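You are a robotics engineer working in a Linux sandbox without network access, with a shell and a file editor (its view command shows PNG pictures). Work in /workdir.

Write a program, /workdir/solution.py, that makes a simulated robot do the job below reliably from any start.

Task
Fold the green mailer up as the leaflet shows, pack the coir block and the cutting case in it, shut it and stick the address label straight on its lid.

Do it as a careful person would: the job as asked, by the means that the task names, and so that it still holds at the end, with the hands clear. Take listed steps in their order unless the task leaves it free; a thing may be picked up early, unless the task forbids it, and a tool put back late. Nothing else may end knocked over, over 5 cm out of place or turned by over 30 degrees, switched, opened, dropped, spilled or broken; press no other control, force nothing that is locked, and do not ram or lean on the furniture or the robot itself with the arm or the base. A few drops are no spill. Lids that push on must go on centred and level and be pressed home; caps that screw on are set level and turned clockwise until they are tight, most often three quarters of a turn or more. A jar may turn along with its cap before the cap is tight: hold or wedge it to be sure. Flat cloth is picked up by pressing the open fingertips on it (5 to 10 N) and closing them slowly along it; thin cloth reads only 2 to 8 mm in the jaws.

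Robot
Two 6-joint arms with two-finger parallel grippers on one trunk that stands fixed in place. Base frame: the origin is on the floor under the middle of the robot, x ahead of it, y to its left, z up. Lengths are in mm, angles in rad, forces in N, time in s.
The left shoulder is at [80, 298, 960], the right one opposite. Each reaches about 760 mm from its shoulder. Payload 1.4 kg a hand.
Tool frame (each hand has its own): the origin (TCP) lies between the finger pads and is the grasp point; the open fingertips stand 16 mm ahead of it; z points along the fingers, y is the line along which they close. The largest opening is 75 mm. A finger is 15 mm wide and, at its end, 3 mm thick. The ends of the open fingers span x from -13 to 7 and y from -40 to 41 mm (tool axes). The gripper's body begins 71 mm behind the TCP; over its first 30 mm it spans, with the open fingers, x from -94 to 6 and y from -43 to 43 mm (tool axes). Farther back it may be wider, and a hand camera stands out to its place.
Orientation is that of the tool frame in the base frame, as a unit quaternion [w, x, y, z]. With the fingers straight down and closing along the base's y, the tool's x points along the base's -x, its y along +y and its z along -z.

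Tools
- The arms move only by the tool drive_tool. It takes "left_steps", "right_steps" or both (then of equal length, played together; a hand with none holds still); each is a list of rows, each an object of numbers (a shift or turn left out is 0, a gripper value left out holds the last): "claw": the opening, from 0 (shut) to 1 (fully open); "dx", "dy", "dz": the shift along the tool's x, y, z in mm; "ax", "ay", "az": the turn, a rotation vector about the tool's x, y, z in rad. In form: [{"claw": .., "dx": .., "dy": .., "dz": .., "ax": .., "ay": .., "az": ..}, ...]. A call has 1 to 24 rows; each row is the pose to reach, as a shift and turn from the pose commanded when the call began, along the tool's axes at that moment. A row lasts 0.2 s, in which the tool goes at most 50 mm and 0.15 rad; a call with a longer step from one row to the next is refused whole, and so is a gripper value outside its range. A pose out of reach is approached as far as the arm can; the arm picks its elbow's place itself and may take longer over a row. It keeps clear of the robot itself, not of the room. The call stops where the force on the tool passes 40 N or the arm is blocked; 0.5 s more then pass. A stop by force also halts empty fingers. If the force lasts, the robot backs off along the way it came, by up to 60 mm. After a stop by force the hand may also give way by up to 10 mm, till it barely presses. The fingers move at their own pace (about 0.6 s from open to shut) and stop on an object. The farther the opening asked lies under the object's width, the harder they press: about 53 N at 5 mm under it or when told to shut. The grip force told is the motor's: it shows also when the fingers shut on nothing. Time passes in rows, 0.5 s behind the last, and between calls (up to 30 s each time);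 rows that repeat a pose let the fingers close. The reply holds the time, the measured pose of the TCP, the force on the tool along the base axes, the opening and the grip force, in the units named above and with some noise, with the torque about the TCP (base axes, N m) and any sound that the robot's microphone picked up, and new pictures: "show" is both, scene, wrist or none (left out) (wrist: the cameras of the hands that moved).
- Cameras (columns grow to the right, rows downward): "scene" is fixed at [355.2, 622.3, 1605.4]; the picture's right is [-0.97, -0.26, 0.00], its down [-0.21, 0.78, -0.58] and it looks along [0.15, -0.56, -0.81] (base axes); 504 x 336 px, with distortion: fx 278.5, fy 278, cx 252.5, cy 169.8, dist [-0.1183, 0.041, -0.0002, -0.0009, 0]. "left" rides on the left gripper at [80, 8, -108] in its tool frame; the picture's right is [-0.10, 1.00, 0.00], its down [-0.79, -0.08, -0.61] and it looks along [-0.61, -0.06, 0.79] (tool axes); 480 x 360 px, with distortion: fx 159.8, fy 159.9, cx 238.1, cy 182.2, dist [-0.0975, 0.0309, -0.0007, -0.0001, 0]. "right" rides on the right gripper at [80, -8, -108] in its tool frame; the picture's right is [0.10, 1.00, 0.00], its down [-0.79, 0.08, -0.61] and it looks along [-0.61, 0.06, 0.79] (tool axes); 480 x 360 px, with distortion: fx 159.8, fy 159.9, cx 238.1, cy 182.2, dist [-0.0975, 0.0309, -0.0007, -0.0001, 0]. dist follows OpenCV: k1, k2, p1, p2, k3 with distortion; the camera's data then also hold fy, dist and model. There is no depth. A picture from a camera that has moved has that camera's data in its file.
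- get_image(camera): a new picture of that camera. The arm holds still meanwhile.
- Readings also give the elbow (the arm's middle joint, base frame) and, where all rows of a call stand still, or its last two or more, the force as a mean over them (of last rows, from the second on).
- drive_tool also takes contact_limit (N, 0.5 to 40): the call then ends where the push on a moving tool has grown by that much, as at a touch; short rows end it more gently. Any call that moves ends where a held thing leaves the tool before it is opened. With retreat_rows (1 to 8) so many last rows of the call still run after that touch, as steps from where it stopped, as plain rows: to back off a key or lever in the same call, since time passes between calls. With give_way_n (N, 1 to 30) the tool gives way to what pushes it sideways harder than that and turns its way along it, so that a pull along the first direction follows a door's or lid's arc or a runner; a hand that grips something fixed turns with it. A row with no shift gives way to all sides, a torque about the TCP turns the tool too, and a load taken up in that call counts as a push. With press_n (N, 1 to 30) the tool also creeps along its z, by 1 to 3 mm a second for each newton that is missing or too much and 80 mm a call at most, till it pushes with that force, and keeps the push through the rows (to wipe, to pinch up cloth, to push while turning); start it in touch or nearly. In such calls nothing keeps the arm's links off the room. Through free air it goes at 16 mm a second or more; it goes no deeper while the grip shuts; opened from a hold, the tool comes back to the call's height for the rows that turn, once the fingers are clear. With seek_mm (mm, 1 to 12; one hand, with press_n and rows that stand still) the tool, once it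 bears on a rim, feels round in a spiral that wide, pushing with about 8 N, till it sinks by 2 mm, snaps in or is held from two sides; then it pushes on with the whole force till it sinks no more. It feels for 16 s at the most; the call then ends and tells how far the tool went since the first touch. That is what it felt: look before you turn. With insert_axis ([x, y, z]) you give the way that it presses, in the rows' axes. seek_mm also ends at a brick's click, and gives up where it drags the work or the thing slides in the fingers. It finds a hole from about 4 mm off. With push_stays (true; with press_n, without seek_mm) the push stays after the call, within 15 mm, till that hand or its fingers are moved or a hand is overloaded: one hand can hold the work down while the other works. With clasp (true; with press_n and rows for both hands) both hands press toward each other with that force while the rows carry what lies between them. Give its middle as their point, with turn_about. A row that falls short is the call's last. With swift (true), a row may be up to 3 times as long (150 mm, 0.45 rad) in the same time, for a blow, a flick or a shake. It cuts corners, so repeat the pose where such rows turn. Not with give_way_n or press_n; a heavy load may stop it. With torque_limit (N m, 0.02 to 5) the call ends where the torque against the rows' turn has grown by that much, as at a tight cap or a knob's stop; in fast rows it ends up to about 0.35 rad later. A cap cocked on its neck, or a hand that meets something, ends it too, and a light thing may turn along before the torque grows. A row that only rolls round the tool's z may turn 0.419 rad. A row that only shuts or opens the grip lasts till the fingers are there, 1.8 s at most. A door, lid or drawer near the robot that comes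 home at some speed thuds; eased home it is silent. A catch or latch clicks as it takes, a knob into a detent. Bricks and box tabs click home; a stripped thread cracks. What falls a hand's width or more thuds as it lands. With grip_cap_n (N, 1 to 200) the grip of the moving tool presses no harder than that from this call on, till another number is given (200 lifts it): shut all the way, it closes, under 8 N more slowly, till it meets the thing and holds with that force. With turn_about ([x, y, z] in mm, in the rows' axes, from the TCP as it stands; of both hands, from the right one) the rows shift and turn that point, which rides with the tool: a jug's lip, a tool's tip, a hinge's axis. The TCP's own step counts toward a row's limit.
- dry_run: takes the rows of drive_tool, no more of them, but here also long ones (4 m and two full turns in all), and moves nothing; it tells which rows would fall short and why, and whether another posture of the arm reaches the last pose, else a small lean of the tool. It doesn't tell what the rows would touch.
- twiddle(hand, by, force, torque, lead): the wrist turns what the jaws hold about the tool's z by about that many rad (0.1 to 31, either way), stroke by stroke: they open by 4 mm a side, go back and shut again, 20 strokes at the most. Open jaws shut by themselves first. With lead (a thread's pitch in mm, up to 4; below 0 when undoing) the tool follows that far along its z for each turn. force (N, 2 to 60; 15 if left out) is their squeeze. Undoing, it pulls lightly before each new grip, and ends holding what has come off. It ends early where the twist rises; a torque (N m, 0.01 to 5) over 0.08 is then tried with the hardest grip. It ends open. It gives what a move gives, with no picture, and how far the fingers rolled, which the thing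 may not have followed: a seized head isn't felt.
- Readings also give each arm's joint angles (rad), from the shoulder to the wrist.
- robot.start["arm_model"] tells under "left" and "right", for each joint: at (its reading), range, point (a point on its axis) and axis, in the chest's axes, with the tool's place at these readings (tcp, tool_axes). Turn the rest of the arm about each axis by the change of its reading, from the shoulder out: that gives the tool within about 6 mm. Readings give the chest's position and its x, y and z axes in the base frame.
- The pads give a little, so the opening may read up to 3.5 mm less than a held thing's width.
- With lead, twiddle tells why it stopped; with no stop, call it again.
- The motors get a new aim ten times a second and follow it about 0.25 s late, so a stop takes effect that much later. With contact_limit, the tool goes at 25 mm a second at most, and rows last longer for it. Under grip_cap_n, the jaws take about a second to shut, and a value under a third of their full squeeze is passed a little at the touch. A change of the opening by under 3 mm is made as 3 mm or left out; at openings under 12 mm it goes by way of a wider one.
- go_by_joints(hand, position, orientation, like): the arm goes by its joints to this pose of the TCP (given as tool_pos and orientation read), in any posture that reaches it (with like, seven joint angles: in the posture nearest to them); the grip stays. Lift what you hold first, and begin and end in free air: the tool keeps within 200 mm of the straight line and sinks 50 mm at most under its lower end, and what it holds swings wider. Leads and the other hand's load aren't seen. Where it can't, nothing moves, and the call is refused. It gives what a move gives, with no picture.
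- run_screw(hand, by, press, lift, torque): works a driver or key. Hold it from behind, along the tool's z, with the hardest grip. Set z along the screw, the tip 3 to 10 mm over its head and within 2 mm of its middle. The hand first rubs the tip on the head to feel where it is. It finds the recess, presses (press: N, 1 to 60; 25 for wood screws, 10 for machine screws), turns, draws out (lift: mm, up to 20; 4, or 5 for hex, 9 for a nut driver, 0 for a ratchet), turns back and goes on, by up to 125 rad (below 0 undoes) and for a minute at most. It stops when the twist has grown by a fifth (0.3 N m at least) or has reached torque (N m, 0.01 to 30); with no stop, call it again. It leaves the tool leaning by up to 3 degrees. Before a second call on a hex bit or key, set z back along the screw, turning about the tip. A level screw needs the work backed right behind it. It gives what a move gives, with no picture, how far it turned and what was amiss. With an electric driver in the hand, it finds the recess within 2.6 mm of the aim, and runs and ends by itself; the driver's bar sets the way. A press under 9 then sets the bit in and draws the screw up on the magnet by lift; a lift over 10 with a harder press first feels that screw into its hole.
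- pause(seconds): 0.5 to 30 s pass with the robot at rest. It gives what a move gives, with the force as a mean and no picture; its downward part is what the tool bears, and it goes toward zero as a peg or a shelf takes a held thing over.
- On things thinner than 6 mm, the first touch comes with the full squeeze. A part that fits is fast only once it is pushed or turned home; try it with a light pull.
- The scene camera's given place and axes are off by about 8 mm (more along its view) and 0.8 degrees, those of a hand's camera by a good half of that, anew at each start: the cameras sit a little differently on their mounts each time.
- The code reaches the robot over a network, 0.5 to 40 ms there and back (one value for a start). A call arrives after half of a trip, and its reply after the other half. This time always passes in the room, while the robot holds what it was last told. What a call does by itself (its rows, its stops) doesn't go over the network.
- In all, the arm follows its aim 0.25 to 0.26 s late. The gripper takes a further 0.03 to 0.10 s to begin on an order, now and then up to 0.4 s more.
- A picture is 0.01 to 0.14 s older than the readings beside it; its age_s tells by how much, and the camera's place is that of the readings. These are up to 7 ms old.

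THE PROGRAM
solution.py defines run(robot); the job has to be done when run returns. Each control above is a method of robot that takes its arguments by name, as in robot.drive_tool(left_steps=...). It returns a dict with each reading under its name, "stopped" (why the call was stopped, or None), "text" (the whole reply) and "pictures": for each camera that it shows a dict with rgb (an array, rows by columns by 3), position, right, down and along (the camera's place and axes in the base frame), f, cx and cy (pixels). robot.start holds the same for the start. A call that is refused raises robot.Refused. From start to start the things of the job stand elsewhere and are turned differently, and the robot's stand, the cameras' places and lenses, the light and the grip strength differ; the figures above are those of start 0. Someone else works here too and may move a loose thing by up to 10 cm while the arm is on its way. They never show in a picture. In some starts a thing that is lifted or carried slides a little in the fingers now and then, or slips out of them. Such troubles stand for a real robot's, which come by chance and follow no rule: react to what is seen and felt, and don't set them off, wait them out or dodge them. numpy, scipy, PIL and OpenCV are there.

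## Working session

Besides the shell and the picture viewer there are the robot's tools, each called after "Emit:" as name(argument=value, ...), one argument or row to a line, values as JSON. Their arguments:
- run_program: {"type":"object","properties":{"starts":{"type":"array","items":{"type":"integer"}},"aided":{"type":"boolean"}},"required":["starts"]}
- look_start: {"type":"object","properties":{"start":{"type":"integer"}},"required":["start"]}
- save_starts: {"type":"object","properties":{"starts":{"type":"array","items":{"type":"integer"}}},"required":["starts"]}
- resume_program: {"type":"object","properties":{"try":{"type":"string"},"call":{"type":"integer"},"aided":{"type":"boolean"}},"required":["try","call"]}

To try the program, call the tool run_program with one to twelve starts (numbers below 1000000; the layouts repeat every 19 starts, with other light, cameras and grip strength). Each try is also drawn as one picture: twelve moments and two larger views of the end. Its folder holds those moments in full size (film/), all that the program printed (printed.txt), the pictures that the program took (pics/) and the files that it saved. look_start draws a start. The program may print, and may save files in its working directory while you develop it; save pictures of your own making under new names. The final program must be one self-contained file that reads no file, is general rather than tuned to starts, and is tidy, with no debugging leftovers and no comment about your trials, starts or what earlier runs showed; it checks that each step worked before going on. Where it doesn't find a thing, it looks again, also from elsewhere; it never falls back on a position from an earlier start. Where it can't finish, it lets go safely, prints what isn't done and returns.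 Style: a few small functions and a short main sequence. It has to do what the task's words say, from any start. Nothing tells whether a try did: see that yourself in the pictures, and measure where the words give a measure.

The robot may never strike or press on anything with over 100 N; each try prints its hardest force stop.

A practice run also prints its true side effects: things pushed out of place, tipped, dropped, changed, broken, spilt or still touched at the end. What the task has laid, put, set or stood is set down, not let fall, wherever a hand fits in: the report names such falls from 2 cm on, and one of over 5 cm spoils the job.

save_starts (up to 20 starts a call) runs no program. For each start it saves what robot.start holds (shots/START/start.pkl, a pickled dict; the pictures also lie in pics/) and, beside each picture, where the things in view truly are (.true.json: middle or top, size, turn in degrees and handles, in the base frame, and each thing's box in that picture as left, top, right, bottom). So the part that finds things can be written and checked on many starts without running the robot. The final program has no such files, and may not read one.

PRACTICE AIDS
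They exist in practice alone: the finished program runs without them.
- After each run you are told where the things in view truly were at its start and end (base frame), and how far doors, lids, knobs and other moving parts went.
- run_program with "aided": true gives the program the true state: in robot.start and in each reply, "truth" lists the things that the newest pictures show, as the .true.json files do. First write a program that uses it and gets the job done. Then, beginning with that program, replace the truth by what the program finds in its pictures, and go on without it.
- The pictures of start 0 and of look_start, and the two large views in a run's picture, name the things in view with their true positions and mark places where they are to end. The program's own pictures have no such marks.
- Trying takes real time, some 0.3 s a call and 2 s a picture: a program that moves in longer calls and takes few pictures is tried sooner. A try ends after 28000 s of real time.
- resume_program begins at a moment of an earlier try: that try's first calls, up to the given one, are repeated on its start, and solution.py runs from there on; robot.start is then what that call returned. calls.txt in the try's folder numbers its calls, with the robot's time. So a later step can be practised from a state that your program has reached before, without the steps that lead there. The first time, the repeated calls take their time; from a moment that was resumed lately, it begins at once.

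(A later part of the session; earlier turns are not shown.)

```bash
cd /workdir && ls -la . src && wc -l src/*.py && cat build
```

```text
.:
total 300
drwxr-xr-x 10 agent agent  4096 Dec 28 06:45 .
drwxr-xr-x 22 root  root   4096 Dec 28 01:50 ..
drwxr-xr-x  2 agent agent  4096 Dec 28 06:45 __pycache__
-rw-r--r--  1 agent agent  1931 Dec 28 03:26 box.py
-rwxr-xr-x  1 agent agent   301 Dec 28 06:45 build
-rw-r--r--  1 agent agent  7399 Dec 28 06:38 devlib.py
-rwxr-xr-x  1 agent agent  3050 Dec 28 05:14 dry.py
-rw-r--r--  1 agent agent   429 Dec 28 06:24 ed.py
-rw-r--r--  1 agent agent 73736 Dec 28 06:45 fold.py
-rw-r--r--  1 agent agent  1989 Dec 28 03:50 kin2.py
-rw-r--r--  1 agent agent  5444 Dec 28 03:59 lib.py
-rwxr-xr-x  1 agent agent   206 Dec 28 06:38 ll
-rw-r--r--  1 agent agent     0 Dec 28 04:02 log.txt
-rw-r--r--  1 agent agent  8690 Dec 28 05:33 mot2.py
drwxr-xr-x  2 agent agent  4096 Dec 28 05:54 old
-rw-r--r--  1 agent agent  3402 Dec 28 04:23 opt.py
drwxr-xr-x  2 agent agent  4096 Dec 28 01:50 pics
drwxr-xr-x 81 agent agent  4096 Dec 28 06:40 runs
-rwxr-xr-x  1 agent agent  1293 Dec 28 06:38 sheet.py
drwxr-xr-x 21 agent agent  4096 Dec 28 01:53 shots
-rwxr-xr-x  1 agent agent  5371 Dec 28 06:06 sim.py
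-rw-r--r--  1 agent agent   400 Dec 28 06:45 simhooks.py
-rw-r--r--  1 agent agent 81149 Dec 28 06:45 solution.py
drwxr-xr-x  2 agent agent  4096 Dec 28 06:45 src
drwxr-xr-x  3 agent agent  4096 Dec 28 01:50 start0
-rw-r--r--  1 agent agent 12049 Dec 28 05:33 steps.py
drwxr-xr-x  2 agent agent  4096 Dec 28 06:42 tmp
-rw-r--r--  1 agent agent  4348 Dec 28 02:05 vis.py

src:
total 96
drwxr-xr-x  2 agent agent  4096 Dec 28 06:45 .
drwxr-xr-x 10 agent agent  4096 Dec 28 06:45 ..
-rw-r--r--  1 agent agent  2911 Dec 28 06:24 1_geometry.py
-rw-r--r--  1 agent agent  8104 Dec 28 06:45 2_arms.py
-rw-r--r--  1 agent agent 14814 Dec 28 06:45 3_vision.py
-rw-r--r--  1 agent agent 11626 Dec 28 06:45 4_rig.py
-rw-r--r--  1 agent agent  3386 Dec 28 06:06 5_calibrate.py
-rw-r--r--  1 agent agent  5024 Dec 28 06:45 6_things.py
-rw-r--r--  1 agent agent  9619 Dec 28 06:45 7_walls.py
-rw-r--r--  1 agent agent  7370 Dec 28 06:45 8_sides.py
-rw-r--r--  1 agent agent  6490 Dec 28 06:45 8p_lid.py
-rw-r--r--  1 agent agent  3320 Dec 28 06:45 8q_label.py
-rw-r--r--  1 agent agent  1072 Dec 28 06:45 9_main.py
  122 src/1_geometry.py
  168 src/2_arms.py
  305 src/3_vision.py
  226 src/4_rig.py
   73 src/5_calibrate.py
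  117 src/6_things.py
  212 src/7_walls.py
  167 src/8_sides.py
  148 src/8p_lid.py
   72 src/8q_label.py
   33 src/9_main.py
 1643 total
#!/bin/bash
# ./build 'dict(...)' -> dev solution.py ; ./build final
cd /workdir; cat $(LC_ALL=C ls src/[0-9]*.py) > fold.py; python3 -m py_compile fold.py || exit 1
if [ "$1" = final ]; then cp fold.py solution.py; else (cat fold.py; echo; echo "CFG = ${1:-dict()}"; cat devlib.py) > solution.py; fi
```

```bash
cd /workdir && cat src/1_*.py src/2_*.py
```

```text
"""Fold the mailer, pack the coir block and the cutting case, shut the lid and stick the label on.

Lengths are in mm, forces in N and angles in degrees; only joint angles are in rad.
The mailer's frame has u towards the lid, v to the left and z up from the table.
"""
from dataclasses import dataclass, replace
from functools import partial
from itertools import product

import cv2
import numpy as np
from numpy.linalg import norm
from scipy.optimize import least_squares
from scipy.spatial import cKDTree
from scipy.spatial.transform import Rotation

X, Y, Z = np.eye(3)
NIL = np.zeros(3)
TABLE = 735.0


class Trouble(Exception):
    """A step did not go as it should."""


# ---------------------------------------------------------------- geometry

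def vec(*values):
    return np.array(values, float)


def unit(v):
    return v / norm(v, axis=-1, keepdims=True)


def sin(angle):
    return np.sin(np.radians(angle))


def cos(angle):
    return np.cos(np.radians(angle))


def wrap(angle, period=360):
    return (angle + period / 2) % period - period / 2


def bearing(v):
    return np.degrees(np.arctan2(v[1], v[0]))


def turn(axis, angle=1):
    return Rotation.from_rotvec(np.asarray(axis, float) * angle, degrees=True).as_matrix()


def turn_of(R):
    return Rotation.from_matrix(R).as_rotvec(degrees=True)


def tool(along, x_hint):
    """The hand's axes with the fingers pointing along a direction."""
    z = unit(along)
    y = unit(np.cross(z, x_hint))
    return np.stack([np.cross(y, z), y, z], -1)


def aim(lean_u=0, lean_v=0, roll=0):
    """Fingers down, the hand leaning towards u and v; at roll 0 its camera is on the -u side."""
    return turn(vec(-lean_v, lean_u, 0)) @ turn(Z, roll) @ np.diag([-1.0, 1, -1])


@dataclass
class Pose:
    p: np.ndarray
    R: np.ndarray

    def __call__(self, points):
        return self.p + np.asarray(points, float) @ self.R.T

    def __matmul__(self, other):
        return Pose(self(other.p), self.R @ other.R)

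    @property
    def inverse(self):
        return Pose(-self.p @ self.R, self.R.T)

    @property
    def yaw(self):
        return bearing(self.R[:, 0])


def flat(x, y, yaw=0, z=0):
    """A level pose at a height above the table."""
    return Pose(vec(x, y, TABLE + z), turn(Z, yaw))


def levelled(pose, z=0):
    return flat(*pose.p[:2], pose.yaw, z)


def part_way(start, goal, share):
    return Pose(start.p + (goal.p - start.p) * share, turn(Z, wrap(goal.yaw - start.yaw) * share) @ start.R)


@dataclass
class Way:
    """A waypoint of the fingertips. What is None stays as it is; push and twist fall to nil."""
    p: object = None
    R: object = None
    gap: object = None
    push: object = 0
    twist: object = 0


def behind(way, distance, **changes):
    """The waypoint drawn back along the fingers."""
    return replace(way, p=way.p - way.R[:, 2] * distance, push=0, **changes)


ROOM = flat(0, 0)


# ---------------------------------------------------------------- arms

LINKS = (264.0, 252.3, 74.0)
WRIST = vec(-44, 0, -182.6)                                  # from the fingertips, in the hand's axes
LOWEST = np.radians([-150, -88, 3, -74, -88, -118])
HIGHEST = np.radians([150, 118, 161, 102, 88, 118])
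STIFFNESS = vec(80, 80, 80, 10, 10, 10) * 1000               # N mm / rad
FRICTION = vec(4.4, 13, 9, 8, 7.5, 7.5) / 1000               # rad by which a motor trails its command
PLAY = vec(2.7, 1, 0.5, 0.3, 1.2, 1.2) / 1000                # rad by which a joint trails its motor
HAND = np.array([(0, 1, -8, 9), (-12, 1, -30, 22), (-28, 1, -58, 38),          # x, side, z, radius
                 (0, -1, -8, 9), (-12, -1, -30, 22), (-28, -1, -58, 38),
                 (-70, 0, -88, 50), (-25, 0, -88, 52), (-44, 0, -136, 34),
                 (25, 0, -136, 22), (83, 0, -132, 30)], float)
RADII = np.r_[HAND[:, 3], 44, 40, 50, 42, 42, 42]


def spin(axis, angle):
    R = np.zeros(np.shape(angle) + (3, 3))
    i, j = (axis + 1) % 3, (axis + 2) % 3
    R[..., axis, axis] = 1
    R[..., i, i] = R[..., j, j] = np.cos(angle)
    R[..., j, i] = np.sin(angle)
    R[..., i, j] = -np.sin(angle)
    return R


def shoulder(side):
    return vec(60, 300 * side, 960)


def forward(side, q):
    """Place and axes of the fingertips, and a point on and the direction of each joint's axis."""
    R = base = spin(2, q[..., 0])
    points = [shoulder(side) + 0 * R[..., 0], shoulder(side) + 20 * R[..., 0]]
    for k, length in enumerate(LINKS, 1):
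        R = R @ spin(1, q[..., k])
        points.append(points[-1] + length * R[..., 2])
    hand = R @ spin(0, q[..., 4]) @ spin(2, q[..., 5])
    axes = [base[..., 2]] + [base[..., 1]] * 3 + [R[..., 0], hand[..., 2]]
    return points[-1] - hand @ WRIST, hand, np.stack(points + points[-1:], -2), np.stack(axes, -2)


def backward(side, p, R):
    """Joint angles for a pose of the fingertips; beyond reach the elbow's angle is negative."""
    upper, fore, neck = LINKS
    wrist = p + R @ WRIST - shoulder(side)
    q0 = np.arctan2(wrist[..., 1], wrist[..., 0])
    R = spin(2, -q0) @ R
    pitch = np.arctan2(R[..., 0, 2], R[..., 2, 2]) % (2 * np.pi)
    q4 = -np.arcsin(R[..., 1, 2].clip(-1, 1))
    out = np.hypot(wrist[..., 0], wrist[..., 1]) - 20 - neck * np.sin(pitch)
    up = wrist[..., 2] - neck * np.cos(pitch)
    bend = (out ** 2 + up ** 2 - upper ** 2 - fore ** 2) / (2 * upper * fore)
    q2 = np.arccos(bend.clip(-1, 1)) - np.maximum(bend - 1, 0)
    q1 = np.arctan2(out, up) - np.arctan2(fore * np.sin(q2), upper + fore * np.cos(q2))
    R = spin(0, -q4) @ spin(1, -pitch) @ R
    return np.stack([q0, q1, q2, pitch - q1 - q2, q4, np.arctan2(R[..., 1, 0], R[..., 0, 0])], -1)


def slack(q):
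    """Degrees left to the nearest end of a joint's range; those to a straight elbow count for less."""
    return np.degrees(np.minimum((q - LOWEST) * vec(1, 1, 0.33, 1, 1, 1), HIGHEST - q)).min(-1)


def trunk_room(side, q):
    """How far the arm is from the plate that carries the shoulders."""
    p, R, points, _ = forward(side, q)
    parts = np.stack([p + R @ vec(84, 0, -132), p + R @ vec(-36, 0, -73), p + R @ vec(-20, 0, -20),
                      points[..., 4, :], points[..., 3, :]], -2)
    away = np.hypot((parts[..., 0] - 159).clip(0), (abs(parts[..., 2] - 824.5) - 23.5).clip(0))
    return (away - vec(24, 76, 52, 40, 55)).min(-1)


class Arm:
    """One arm: its calibration, what it was told last, and the mailer's pose as it sees it."""

    def __init__(self, name, start):
        self.name, self.side = name, 1 if name == 'left' else -1
        self.read(start)
        self.offset, self.shift = np.zeros(6), NIL
        self.mount = Pose(*forward(self.side, self.q)[:2]).inverse @ camera_pose(start['pictures'][name])
        self.wanted = self.sent = self.q
        self.drift = self.trim = np.zeros(6)
        self.push = self.twist = self.lever = NIL
        self.gap, self.adrift, self.frame = 75.0, False, ROOM
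        self.holds, self.grasped = None, 0                   # what it holds, and how thick that was

    def read(self, reply):
        R = Rotation.from_quat(np.roll(reply[self.name + '_orientation'], -1)).as_matrix()
        self.q = backward(self.side, reply[self.name + '_tool_pos'] + 16 * R[:, 2], R)
        self.width = reply[self.name + '_width']

    def pose(self, q):
        p, R = forward(self.side, q + self.offset)[:2]
        return Pose(p + self.shift, R)

    @property
    def at(self):
        """The joint angles that the last reading stands for."""
        return self.q - PLAY * self.drift

    def joints(self, p, R):
        return backward(self.side, p - self.shift, R) - self.offset

    def reaches(self, q, margin=4):
        return (slack(q) > margin) & (trunk_room(self.side, q) > 4 * margin)

    def solve(self, p, R):
        """Joint angles for the fingertips' pose; at the end of a joint's range the hand tips a little instead."""
        q, error = self.joints(p, R), np.zeros(6)
        for _ in range(12 if slack(q) < 2 else 0):
            q = np.clip(q, LOWEST + 0.035, HIGHEST - 0.035)
            tip, axes_now, points, axes = forward(self.side, q + self.offset)
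            error = np.r_[p - self.shift - tip, turn_of(R @ axes_now.T) * 0.2]
            slopes = np.c_[np.cross(axes, tip - points), np.degrees(axes) * 0.2].T
            slopes *= (q > LOWEST + 0.036) & (q < HIGHEST - 0.036)
            q = q + np.linalg.solve(slopes.T @ slopes + np.eye(6), slopes.T @ error)
        if norm(error) > 3 or trunk_room(self.side, q) < 0:
            raise Trouble(f'the {self.name} arm cannot reach {p.round()}')
        return q

    def here(self, frame=None):
        """The pose that the fingertips are meant to have, as a waypoint."""
        pose = (frame or self.frame).inverse @ self.pose(self.wanted)
        return Way(pose.p, pose.R)

    def spheres(self, q, gap=None):
        """Centres of the spheres (RADII) that wrap hand and forearm."""
        p, R, points, axes = forward(self.side, q + self.offset)
        hand = HAND[:, :3] * vec(1, (self.gap if gap is None else gap) / 2, 1)
        wrist, neck, elbow = points[..., 4, :], points[..., 3, :], points[..., 2, :]
        arm = [wrist, wrist - 65 * axes[..., 4, :]] + [neck + (elbow - neck) * t for t in (0, .3, .6, .9)]
        return np.concatenate([p[..., None, :] + hand @ np.swapaxes(R, -1, -2), np.stack(arm, -2)], -2) + self.shift

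    def command(self, q, push, twist, gap):
        """What to tell the soft joints so that they reach q against friction and press as asked."""
        self.drift = np.clip(self.drift + (q - self.wanted) / 0.002, -1, 1)
        self.wanted, self.push, self.twist, self.gap = q, push, twist, gap
        p, R, points, axes = forward(self.side, q)
        torque = np.cross(axes, p + R @ self.lever - points) @ push + axes @ twist
        q = q + (FRICTION + PLAY) * self.drift + self.trim + torque / STIFFNESS
        return np.clip(q, LOWEST + .01, HIGHEST - .01), gap

    def tcp(self, q):
        p, R = forward(self.side, q)[:2]
        return Pose(p - 16 * R[:, 2], R)

    def steps(self, rows):
        origin, steps = self.tcp(self.sent).inverse, []
        for self.sent, gap in rows:
            step = origin @ self.tcp(self.sent)
            values = np.r_[step.p, np.radians(turn_of(step.R)), gap / 75].tolist()
            steps.append(dict(zip(('dx', 'dy', 'dz', 'ax', 'ay', 'az', 'claw'), values)))
        return steps


def subdivided(rows):
    """The arms' rows, split so that no step is longer than the robot takes."""
    fine = {arm: [] for arm in rows}
    for row in zip(*rows.values()):
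        last = {arm: fine[arm][-1][0] if fine[arm] else arm.sent for arm in rows}
        moves = [arm.tcp(last[arm]).inverse @ arm.tcp(q) for arm, (q, _) in zip(rows, row)]
        parts = 1 + int(max(max(norm(move.p) / 46, norm(turn_of(move.R)) / 8) for move in moves))
        for arm, (q, gap) in zip(rows, row):
            fine[arm] += [(between, gap) for between in np.linspace(last[arm], q, parts + 1)[1:]]
    return fine
```

```bash
cd /workdir && cat src/3_*.py src/4_*.py
```

```text
# ---------------------------------------------------------------- the mailer's shape

def mirrored(half):
    return half + [(u, -v) for u, v in half[::-1]]


def blank_panels():
    """name: (parent, a point on the hinge, the hinge's axis, outline), all as the blank lies flat."""
    panels = {
        'floor': (None, (51.5, 0), (0, 1), mirrored([(-51.5, 95.7), (51.5, 95.7)])),
        'front': ('floor', (-51.5, 0), (0, 1),
                  mirrored([(-98.6, .1), (-103.4, 8.5), (-110, 10.5), (-110, 92.4), (-51.5, 92.4)])),
        'back': ('floor', (51.5, 0), (0, -1), mirrored([(51.5, 92.4), (110.8, 92.4)])),
        'lid': ('back', (110.8, 0), (0, -1), mirrored([(110.8, 85), (210.2, 85)])),
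        'flap': ('lid', (210.2, 0), (0, -1), mirrored([(210.2, 80), (241.7, 80), (250.7, 77.6), (258.6, 71), (262.8, 60)]))}
    ear = [(54.5, 92.4), (108, 92.4), (106.3, 116), (92.3, 140), (58, 140), (55, 136)]
    for name, s in (('left ', 1), ('right ', -1)):
        for part, parent, outline in (
                ('front ear', 'front', [(-u, v) for u, v in ear]),
                ('back ear', 'back', ear),
                ('outer', 'floor', [(53, 95.7), (53, 154.8), (-53, 154.8), (-53, 95.7)]),
                ('top', name + 'outer', [(49.5, 154.8), (49.2, 161.7), (-49.2, 161.7), (-49.5, 154.8)]),
                ('inner', name + 'top', [(49.2, 161.7), (46, 219), (9, 219), (9, 222), (-9, 222), (-9, 219),
                                         (-46, 219), (-49.2, 161.7)]),
                ('wing', 'lid', [(112, 85), (118.6, 103.4), (131.7, 118.3), (154.3, 134.3), (186, 134.3), (203, 85)])):
            panels[name + part] = (parent, (0, s * outline[0][1]), (s, 0), [(u, s * v) for u, v in outline])
    return panels


def panel_map():
    """The number of the panel (from 1) at each millimetre of the flat blank."""
    grid = np.zeros((600, 600), np.uint8)
    for k, panel in enumerate(PANELS.values()):
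        cv2.fillPoly(grid, [np.int32((np.array(panel[3])[:, ::-1] + 300) * 16)], k + 1, shift=4)
    return grid


def panel_at(points):
    cells = np.clip(np.rint(points[..., :2]) + 300, 0, 599).astype(int)
    return PANEL_MAP[cells[..., 0], cells[..., 1]].astype(int) - 1


def panel_rims():
    """Points round each panel, their outward normals and their panel's number."""
    rims = []
    for k, panel in enumerate(PANELS.values()):
        corners = np.array(panel[3], np.float32)
        hand = np.sign(cv2.contourArea(corners, True))
        for a, b in zip(corners, np.roll(corners, -1, 0)):
            count = int(norm(b - a) / 5)
            rims += [(*(a + (b - a) * (i + .5) / count), 0, *np.cross(unit(vec(*(b - a), 0)), Z * hand), k)
                     for i in range(count)]
    rims = np.array(rims)
    return rims[:, :3], rims[:, 3:6], rims[:, 6].astype(int)


def lineage(name):
    return [name] + lineage(PANELS[name][0]) if name else []


PANELS = blank_panels()
PANEL_MAP = panel_map()
RIM, RIM_OUT, RIM_PANEL = panel_rims()
HINGES = np.array([[(*panel[1], 1.5), (*panel[2], 0)] for panel in PANELS.values()])
CARRIES = np.array([[hinge in lineage(name) for hinge in PANELS] for name in PANELS])
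FACES = np.mgrid[-108:263:12, -216:217:12, 1.5:2].reshape(3, -1).T
FACES = FACES[panel_at(FACES) >= 0]


def folded(pose, angles):
    """Shift and turn that take each panel from the flat blank to where it is.

    The floor's angle is that by which it stands off the table, about the back wall's hinge."""
    poses = {None: pose}
    for (name, panel), (point, axis) in zip(PANELS.items(), HINGES):
        R = turn(axis, angles.get(name, 0))
        poses[name] = poses[panel[0]] @ Pose(point - R @ point, R)
    return np.array([poses[name].p for name in PANELS]), np.array([poses[name].R for name in PANELS])


def each(matrices, vectors):
    return np.einsum('...ij,...j->...i', matrices, vectors)


def card_points(pose, angles, points=FACES):
    shifts, turns = folded(pose, angles)
    panels = panel_at(points)
    return shifts[panels] + each(turns[panels], points)


# ---------------------------------------------------------------- seeing

def camera_pose(picture):
    axes = np.array([picture['right'], picture['down'], picture['along']]).T
    return Pose(np.array(picture['position']), Rotation.from_matrix(axes).as_matrix())


class View:
    """A picture together with the pose of its camera."""

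    def __init__(self, picture, pose):
        self.rgb = cv2.GaussianBlur(picture['rgb'].astype(np.float32), (0, 0), 0.7)
        self.pose, self.dist = pose, picture['dist']
        self.focal, self.centre = vec(picture['f'], picture['fy']), vec(picture['cx'], picture['cy'])

    def project(self, points):
        local = self.pose.inverse(points)
        xy = (local[..., :2] / np.maximum(local[..., 2:], 1)).clip(-3, 3)
        k1, k2, p1, p2, _ = self.dist
        r2 = (xy ** 2).sum(-1, keepdims=True)
        xy = xy * (1 + k1 * r2 + k2 * r2 ** 2 + 2 * (xy @ vec(p2, p1))[..., None]) + r2 * vec(p2, p1)
        return xy * self.focal + self.centre

    def shows(self, pixels):
        return ((pixels > 4) & (pixels < vec(*self.rgb.shape[1::-1]) - 5)).all(-1)


def sample(image, pixels):
    return cv2.remap(image, pixels.astype(np.float32), None, cv2.INTER_LINEAR)


def greenness(rgb):
    return (rgb[..., 1] - np.maximum(rgb[..., 0], rgb[..., 2])) / (rgb[..., 1] + 10)


def first_panel(eye, points, shifts, turns):
    """The panel that the sight line through each point meets first, or -1."""
    origins = np.einsum('kij,ki->kj', turns, eye - shifts)[:, None]
    rays = (points - eye) @ turns
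    depth = (1.5 - origins[..., 2]) / (rays[..., 2] + 1e-9)
    hit = (depth > 0) & (panel_at(origins + depth[..., None] * rays) == np.arange(len(turns))[:, None])
    return np.where(hit.any(0), np.where(hit, depth, np.inf).argmin(0), -1)


def silhouette(view, shifts, turns):
    """Points on the mailer's outline as the camera sees it, their panels, pixels and outward directions."""
    eye, turned = view.pose.p, turns[RIM_PANEL]
    middle = shifts[RIM_PANEL] + each(turned, RIM + 1.5 * Z)
    sight, face, out = middle - eye, turned[..., 2], each(turned, RIM_OUT)
    points = middle - 1.5 * face * np.sign((face * sight).sum(1))[:, None]
    across = unit(np.cross(np.cross(face, out), sight))
    across *= np.sign((across * out).sum(1))[:, None]
    pixels, tangent = view.project(points), view.project(points + np.cross(face, out))
    normal = unit((tangent - pixels)[:, ::-1] * vec(1, -1) + 1e-9)
    normal *= np.sign(((view.project(points + across) - pixels) * normal).sum(1))[:, None]
    keep = view.shows(pixels) & (first_panel(eye, middle - 3 * across, shifts, turns) == RIM_PANEL)
    keep &= first_panel(eye, middle + 4 * across, shifts, turns) < 0
    return points[keep], RIM_PANEL[keep], pixels[keep], normal[keep]


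def edge_offsets(view, pixels, normal, reach):
    """Pixels along each normal to the nearest step from green to something paler (nan if there is none)."""
    along = np.arange(-reach - 3, reach + 3.1, 0.5)
    profile = sample(view.rgb, pixels[:, None] + normal[:, None] * along[:, None])
    green, red = greenness(profile), profile[..., 0]
    step = (green[:, :-12] > 0.12) & (green[:, 12:] < 0.08) & (red[:, 12:] > 1.3 * red[:, :-12])
    rise = np.gradient(red, axis=1)
    score = np.where(step, rise[:, 6:-6] / (red[:, 12:] + 1), 0) * np.exp(-(along[6:-6] / (reach + 1)) ** 2)
    best = score.argmax(1) + 6
    before, peak, after = (rise[np.arange(len(best)), best + k] for k in (-1, 0, 1))
    fine = np.clip(0.5 * (before - after) / np.minimum(before - 2 * peak + after, -1e-3), -1, 1)
    return np.where(score.max(1) > 0.02, along[best] + fine / 2, np.nan)


@dataclass
class Sighting:
    pose: Pose
    angles: dict
    match: float                                             # share of the outline that was seen where expected
    count: int

    def worth(self):
        return self.match * self.count


def fit_mailer(view, pose, angles, loose, spread=(12, 12, 4, 1, 1, 4), reach=20):
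    """Fit the mailer's pose and its hinges' angles to a picture; loose holds the doubt of each hinge."""
    doubt = np.r_[spread, [loose.get(name, 0.01) for name in PANELS]]
    change, now, bent = np.zeros(len(doubt)), pose, angles
    for reach in np.geomspace(reach, 2, 12):
        shifts, turns = folded(now, bent)
        points, panels, pixels, normal = silhouette(view, shifts, turns)
        if len(points) < 20:
            return Sighting(pose, angles, 0, 0)
        offsets = edge_offsets(view, pixels, normal, round(reach))
        pull = np.stack([((view.project(points + d) - pixels) * normal).sum(1) for d in np.eye(3)], 1)
        swings = np.cross(each(turns, HINGES[:, 1]), points[:, None] - shifts - each(turns, HINGES[:, 0]))
        slopes = np.c_[pull, np.radians(np.cross(points - now.p, pull)),
                       np.radians(each(swings, pull)) * CARRIES[panels]]
        seen = np.isfinite(offsets)
        slopes, offsets, move = slopes[seen], offsets[seen], np.zeros(len(doubt))
        for _ in range(4):
            weight = 0.3 / ((reach / 3) ** 2 + (offsets - slopes @ move) ** 2)
            move = np.linalg.solve(slopes.T * weight @ slopes + np.diag(doubt ** -2.0),
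                                   slopes.T * weight @ offsets - change / doubt ** 2)
        change += move
        now = Pose(pose.p + change[:3], turn(change[3:6]) @ pose.R)
        bent = {name: angles.get(name, 0) + extra for name, extra in zip(PANELS, change[6:])}
    count = int((abs(offsets - slopes @ move) < 1.3).sum())
    hidden = sample(view.rgb, (pixels + 3 * normal)[None])[0].max(1) < 70
    return Sighting(now, bent, count / max((seen | ~hidden).sum(), 1), count)


def best_places(maps, points, guess, span, yaw_span, step, count=1):
    """Level poses about a guess at which the points best cover their score maps: (view, image, weights)."""
    grid = np.mgrid[-span:span + .1:step, -span:span + .1:step, 0:1].reshape(3, -1).T + guess.p
    pitch = np.degrees(step / norm(points[:, :2], axis=1).max()) * 1.5
    yaws = guess.yaw + np.linspace(-yaw_span, yaw_span, 2 * int(np.ceil(yaw_span / pitch)) + 1)
    scores = np.zeros((len(yaws), len(grid)))
    for row, yaw in zip(scores, yaws):
        placed = grid[:, None] + points @ turn(Z, yaw).T
        for view, image, weights in maps:
            row += (sample(image, view.project(placed)).reshape(len(grid), len(points), -1) * weights).sum((1, 2))
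    places = []
    for _ in range(count):
        i, j = np.unravel_index(scores.argmax(), scores.shape)
        places.append((Pose(grid[j], turn(Z, yaws[i])), scores[i, j] / len(points) / len(maps)))
        scores[abs(wrap(yaws - yaws[i])) < 2.5 * pitch] -= 1e6 * (norm(grid - grid[j], axis=1) < 2.5 * step)
    return places


def search_mailer(view, guess, angles, loose, span, yaw_span):
    """Look for the mailer far and wide, then fit it."""
    green = greenness(view.rgb) > 0.12
    image = np.float32(np.where(green, 1, np.where(view.rgb.max(2) < 70, 0, -1)))
    points = card_points(Pose(NIL, np.eye(3)), angles, FACES[::4])
    places = best_places([(view, image, 1)], points, levelled(guess), span, yaw_span, 16, 5)
    fits = [fit_mailer(view, place, angles, loose, (25, 25, 12, 4, 4, 8)) for place, _ in places]
    return max(fits, key=Sighting.worth)


# ---------------------------------------------------------------- the loose things

def pattern(half_size, height, patches):
    """Points over and round a thing, with weights for green, brown and dark; patches say where each colour is."""
    u, v = half_size
    points = np.mgrid[-u - 10:u + 11:4, -v - 10:v + 11:4, height:height + 1].reshape(3, -1).T.astype(float)
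    points[:, :2] -= points[:, :2].mean(0)
    weights = np.zeros_like(points)
    for colour, where in patches.items():
        inside = where(*points[:, :2].T)
        weights[:, colour] = np.where(inside, 1 / inside.mean(), -2 / (1 - inside.mean())) / len(patches)
    return points, weights


GREEN, BROWN, DARK = range(3)
CONTENTS = ('coir block', 'cutting case')
SIZES = {'coir block': (45, 25), 'cutting case': (60, 24), 'label': (35, 50)}
PATTERNS = {
    'coir block': pattern(SIZES['coir block'], 13, {BROWN: lambda u, v: (abs(abs(u) - 35) < 10) & (abs(v) < 25)}),
    'cutting case': pattern(SIZES['cutting case'], 13, {
        GREEN: lambda u, v: (abs(u + 23) < 13) & (abs(v) < 25) | (abs(u - 22) < 28) & (abs(v) < 9)}),
    'label': pattern(SIZES['label'], 0, {
        GREEN: lambda u, v: (abs(u - 24) < 11) & (abs(v) < 50),
        DARK: lambda u, v: (u > 35) | (u > -8) & (abs(v) > 50)}),
    'label on green': pattern(SIZES['label'], 0, {GREEN: lambda u, v: (abs(u + 11) > 24) | (abs(v) > 50)})}


def colours(view):
    """How green, how brown and how dark each pixel is, from 0 to 1."""
    red, green, _ = np.moveaxis(view.rgb, -1, 0)
    bright = view.rgb.max(2)
    return np.stack([(greenness(view.rgb) - 0.02) / 0.14, ((red - green) / (red + 10) - 0.1) / 0.16,
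                     (0.85 - bright / np.percentile(bright, 85)) / 0.3], -1).clip(0, 1).astype(np.float32)


def search_thing(view, name, guess, span, yaw_span=180):
    """The pose of a thing near a guess, and how well it matches its pattern (up to 1)."""
    points, weights = PATTERNS[name]
    image = colours(view)
    rough = [(view, cv2.GaussianBlur(image, (0, 0), 1.5), weights[::5])]
    fits = []
    for pose, _ in best_places(rough, points[::5], guess, span, yaw_span, 8, 3):
        for step in (3, 1, 0.4):
            (pose, score), = best_places([(view, image, weights)], points, pose, 3 * step, 4 * step, step)
        fits.append((pose, score))
    return max(fits, key=lambda fit: fit[1])


def top_points(name, pose):
    u, v = SIZES[name]
    return pose(np.mgrid[-u:u:9j, -v:v:5j, 17:18].reshape(3, -1).T)


def feeder_points(label):
    points = np.mgrid[-35:107:10j, -60:60:9j, -72:0:5j].reshape(3, -1).T
    return label(points[(points[:, 0] > -12) | (points[:, 2] == 0)])


def table_edge(views, y):
    """The x at which the pale table ends and the brown floor shows, near a given y."""
    points = np.mgrid[150:460:1.0, y - 250:y + 251:10, TABLE:TABLE + 1].transpose(1, 2, 3, 0)[:, :, 0]
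    votes = np.zeros(len(points))
    for view in views:
        pixels = view.project(points)
        green, brown, dark = np.moveaxis(sample(colours(view), pixels), -1, 0)
        pale = 1 - np.maximum.reduce([green, brown, dark])
        usable = view.shows(pixels) & (points[..., 0] < view.pose.p[0] + 30)
        votes += (np.roll(brown * usable, 3, 0) * np.roll(pale * usable, -3, 0)).sum(1)
    best = slice(votes.argmax() - 6, votes.argmax() + 7)
    if votes.max() < 10:
        raise Trouble("the table's edge was not seen")
    return np.average(points[best, 0, 0], weights=votes[best])


# ---------------------------------------------------------------- moving

class Rig:
    """The robot, and what is known of the things on the table."""

    def __init__(self, robot):
        self.robot = robot
        self.arms = self.left, self.right = Arm('left', robot.start), Arm('right', robot.start)
        self.angles, self.doubts = {}, {}                    # of the mailer's hinges
        self.things = {}                                     # poses of block, case and label
        self.feeder = np.mgrid[200:700:25, -600:-90:25, TABLE + 80:TABLE + 81].reshape(3, -1).T
        self.edge = None                                     # x of the table's front edge
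        self.heard, self.tries = '', 0
        self.random = np.random.default_rng(0)

    def other(self, arm):
        return self.right if arm is self.left else self.left

    def call(self, control, **arguments):
        try:
            reply = getattr(self.robot, control)(**arguments)
        except self.robot.Refused as refusal:
            raise Trouble(str(refusal))
        if 'left_tool_pos' in reply:
            for arm in self.arms:
                arm.read(reply)
        self.heard += reply['text']
        return reply

    def pause(self, seconds):
        self.call('pause', seconds=seconds)

    def play(self, plans, **options):
        """Run rows of (joint angles, push, twist, gap) for one arm or both."""
        rows = {arm: [arm.command(*row) for row in plan] for arm, plan in plans.items()}
        while all(rows.values()):
            rows, held = subdivided(rows), {arm: (arm.sent, arm.gap) for arm in self.arms}
            steps = {arm.name + '_steps': arm.steps(plan[:24]) for arm, plan in rows.items()}
            reply, done = self.call('drive_tool', **steps, **options), 24
            if reply['stopped'] or 'out of reach' in reply['text']:
                for arm in self.arms:                        # the robot now aims at where the hands are
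                    arm.sent, arm.adrift = arm.q, True
                reason = reply['stopped'] or 'a pose was out of reach'
                lost = any(arm.holds and arm.width < 0.9 < arm.grasped and arm.name in reason for arm in self.arms)
                if lost or 'held thing left' not in reason or self.left.holds in CONTENTS:
                    for arm in self.arms:
                        arm.wanted, arm.push, arm.twist = arm.q, NIL, NIL
                    raise Trouble(reason)
                count = len(next(iter(rows.values())))
                rows = {arm: rows.get(arm, [held[arm]] * count) for arm in self.arms}
                done = min(int(reason.split()[3]), count - 1)
            rows = {arm: plan[done:] for arm, plan in rows.items()}

    def move(self, paths, frame=None, step=25, **options):
        """Lead the fingertips straight from waypoint to waypoint, given in the mailer's frame or another."""
        plans = {arm: [] for arm in paths}
        now = {arm: replace(arm.here(ROOM), gap=arm.gap, push=arm.push, twist=arm.twist) for arm in paths}
        for i in range(max(map(len, paths.values()))):
            then = {arm: in_room(path[min(i, len(path) - 1)], frame or arm.frame, now[arm]) for arm, path in paths.items()}
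            count = max(rows_between(now[arm], then[arm], step) for arm in paths)
            for arm in paths:
                for t in np.arange(1, count + 1) / count:
                    way = blend(now[arm], then[arm], t)
                    plans[arm].append((arm.solve(ROOM(way.p), way.R), way.push, way.twist, way.gap))
            now = then
        self.play(plans, **options)

    def go(self, arm, *ways, **options):
        self.move({arm: ways}, **options)

    def travel(self, arm, way, frame=None):
        """Go through free air to a waypoint, round whatever is in the way."""
        way = in_room(way, frame or arm.frame, Way(gap=arm.gap))
        self.travel_to_joints(arm, arm.solve(ROOM(way.p), way.R), way.gap)

    def travel_to_joints(self, arm, goal, gap):
        if arm.adrift:
            tcp = arm.tcp(arm.sent)
            quaternion = np.roll(Rotation.from_matrix(tcp.R).as_quat(), 1)
            self.call('go_by_joints', hand=arm.name, position=tcp.p.tolist(), orientation=quaternion.tolist())
        arm.adrift, arm.trim = False, np.zeros(6)
        corners, plan = find_route(arm, goal, max(gap, arm.gap), self.obstacles(arm), self.random), []
        for a, b in zip(corners, corners[1:]):
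            plan += [(q, NIL, NIL, gap) for q in np.linspace(a, b, 2 + int(sweep(b - a) / 36))[1:]]
        self.play({arm: plan})

    def settle(self, arm):
        """Take up what friction and sag have left of the last move."""
        arm.trim = arm.trim + (arm.wanted - arm.at).clip(-0.03, 0.03)
        self.play({arm: [(arm.wanted, arm.push, arm.twist, arm.gap)]})

    def fixtures(self):
        return np.vstack([self.feeder] + [top_points(name, self.things[name]) for name in CONTENTS if name in self.things])

    def obstacles(self, arm):
        other = self.other(arm)
        shell = unit(np.mgrid[-1:2:.9, -1:2:.9, -1:2:.9].reshape(3, -1).T)
        hand = other.spheres(other.q)[:, None] + RADII[:, None, None] * shell
        return np.vstack([hand.reshape(-1, 3), self.fixtures(), card_points(arm.frame, self.angles)])

    def view(self, arm):
        picture = self.call('get_image', camera=arm.name)['pictures'][arm.name]
        return View(picture, arm.pose(arm.at) @ arm.mount)

    def put_mailer(self, pose):
        for arm in self.arms:
            arm.frame = pose

    def bend(self, angles, doubt=6):
        """Note how some hinges are expected to stand."""
        self.angles = {**self.angles, **angles}
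        self.doubts = {**self.doubts, **dict.fromkeys(angles, doubt)}

    def look(self, arm):
        """See through a hand's camera where the mailer is and how its hinges stand."""
        view, guess = self.view(arm), levelled(arm.frame)
        doubts = {**dict.fromkeys(PANELS, 1), 'floor': 0.01, **self.doubts}
        seen = fit_mailer(view, guess, self.angles, doubts)
        if seen.match < 0.75:
            seen = max(seen, search_mailer(view, guess, self.angles, doubts, 112, 35), key=Sighting.worth)
        if seen.match < 0.5 or seen.count < 30:
            raise Trouble('the mailer was not seen')
        self.angles = {**self.angles, **{name: angle for name, angle in seen.angles.items() if doubts[name] > 2}}
        arm.frame = seen.pose
        if not self.other(arm).holds:
            self.other(arm).frame = levelled(seen.pose)

    def carry(self, arm, goal, push=0):
        """Slide the mailer to a pose with the hand that holds it."""
        start, grip = levelled(arm.frame), arm.here(levelled(arm.frame))
        frames = [part_way(start, goal, t) for t in np.linspace(0, 1, 2 + int(abs(wrap(goal.yaw - start.yaw)) / 8))[1:]]
        self.go(arm, *[Way(ROOM.inverse(frame(grip.p)), frame.R @ grip.R, push=push) for frame in frames], frame=ROOM, step=12)
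        self.other(arm).frame, arm.frame = goal, goal @ start.inverse @ arm.frame


def in_room(way, frame, before):
    """The waypoint in the room's frame, with what it leaves out taken from the one before."""
    frame = ROOM.inverse @ frame
    return Way(before.p if way.p is None else frame(way.p), before.R if way.R is None else frame.R @ way.R,
               before.gap if way.gap is None else way.gap, frame.R @ (way.push + NIL), frame.R @ (way.twist + NIL))


def rows_between(a, b, step):
    needs = (norm(b.p - a.p) / step, norm(turn_of(a.R.T @ b.R)) / 5, norm(b.push - a.push) / 3, abs(b.gap - a.gap) / 20)
    return max(1, int(np.ceil(max(needs) - 0.02)))


def blend(a, b, t):
    p, gap, push, twist = (x + (y - x) * t for x, y in ((a.p, b.p), (a.gap, b.gap), (a.push, b.push), (a.twist, b.twist)))
    return Way(p, a.R @ turn(turn_of(a.R.T @ b.R), t), gap, push, twist)


def sweep(change):
    """About how far the hand goes for a change of the joint angles."""
    return norm(change * vec(520, 560, 450, 300, 300, 300), axis=-1)


def clearance(spheres, tree, floor=TABLE, radii=RADII):
    x, y, z = np.moveaxis(spheres, -1, 0)
    beyond = 700 + 0.3 * (z - TABLE) - x                     # the leaflet stands behind the work
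    return np.minimum.reduce([tree.query(spheres, distance_upper_bound=100)[0], z - floor, beyond, 660 - y]) - radii


def find_route(arm, goal, gap, obstacles, random):
    """Corners, in joint space, of a short way that keeps clear of everything."""
    tree, start = cKDTree(obstacles), arm.wanted
    ends = arm.spheres(np.array([start, goal]), gap)[:, None]
    tight, trunk = clearance(ends, tree), trunk_room(arm.side, np.array([start, goal])).min()

    def free(a, b):
        q = np.linspace(a, b, 2 + int(sweep(b - a) / 15))
        spheres = arm.spheres(q, gap)
        need = np.minimum(margin, (tight - 3 + margin / 200 * norm(spheres - ends, axis=-1)).min(0))
        return (clearance(spheres, tree) > need).all() and trunk_room(arm.side, q).min() > min(20, trunk - 2)

    def near(q, other):
        pose, ways = arm.pose(q), [q]
        for size in np.linspace(0.15, 1, 40):
            p = pose.p + size * (random.normal(0, 60, 3) + random.uniform(0, 160) * Z - random.uniform(0, 120) * pose.R[:, 2])
            ways.append(arm.joints(p, pose.R) + (other - q) * random.uniform(0, 0.5) * size)
        return [way for way in ways if way is q or slack(way) > 2 and free(q, way)]

    for margin in (30, 20, 10, 4):
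        if free(start, goal):
            return [start, goal]
        lasts = near(goal, start)
        routes = [[start, a, b, goal] for a in near(start, goal) for b in lasts]
        for route in sorted(routes, key=lambda route: sweep(np.diff(route, axis=0)).sum())[:400]:
            if free(*route[1:3]):
                return route
    raise Trouble(f'no free way for the {arm.name} arm')


def comfort(rig, arm, way, places, turns, card=None):
    """For the mailer at each of some poses, how well the arm can take a waypoint: about the degrees it has to spare."""
    q = arm.joints(places + turns @ np.asarray(way.p, float), turns @ way.R)
    spheres = arm.spheres(q, 40)
    room = clearance(spheres, cKDTree(rig.fixtures()), -np.inf)[:, RADII > 25].min(1)
    if card:
        wrist = (spheres[:, len(HAND):] - places[:, None]) @ turns
        room = np.minimum(room, (card.query(wrist)[0] - RADII[len(HAND):]).min(1))
    return np.minimum.reduce([slack(q), trunk_room(arm.side, q) / 3 - 2, room / 2 + 4])


def best_spot(rig, near, work, spread=(60, 90, 20)):
    """The pose near a given one at which the mailer is on the table and the arms best reach their waypoints."""
    dx, dy, dyaw = spread
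    grid = np.mgrid[-dx:dx + 1:12, -dy:dy + 1:15, -dyaw:dyaw + 1:4].reshape(3, -1).T
    places, turns = near.p + grid * vec(1, 1, 0), spin(2, np.radians(near.yaw + grid[:, 2]))
    card = card_points(Pose(NIL, np.eye(3)), rig.angles)[::2]
    scores = [comfort(rig, arm, way, places, turns, cKDTree(card)) for arm, ways in work.items() for way in ways]
    card = places[:, None] + card @ turns.transpose(0, 2, 1)
    scores.append(clearance(card, cKDTree(rig.fixtures()), -np.inf, 0).min(1) / 2)
    scores.append(places[:, 0] - rig.edge - 60)
    best = (np.minimum(np.min(scores, 0), 12) - norm(grid * vec(1, 1, 4), axis=1) / 50).argmax()
    return Pose(places[best], turns[best])


def ease(rig, arm, way, *frames):
    return comfort(rig, arm, way, np.array([frame.p for frame in frames]), np.array([frame.R for frame in frames])).min()


def easiest(rig, arm, ways, frame):
    return max(ways, key=lambda way: ease(rig, arm, way, frame))
```

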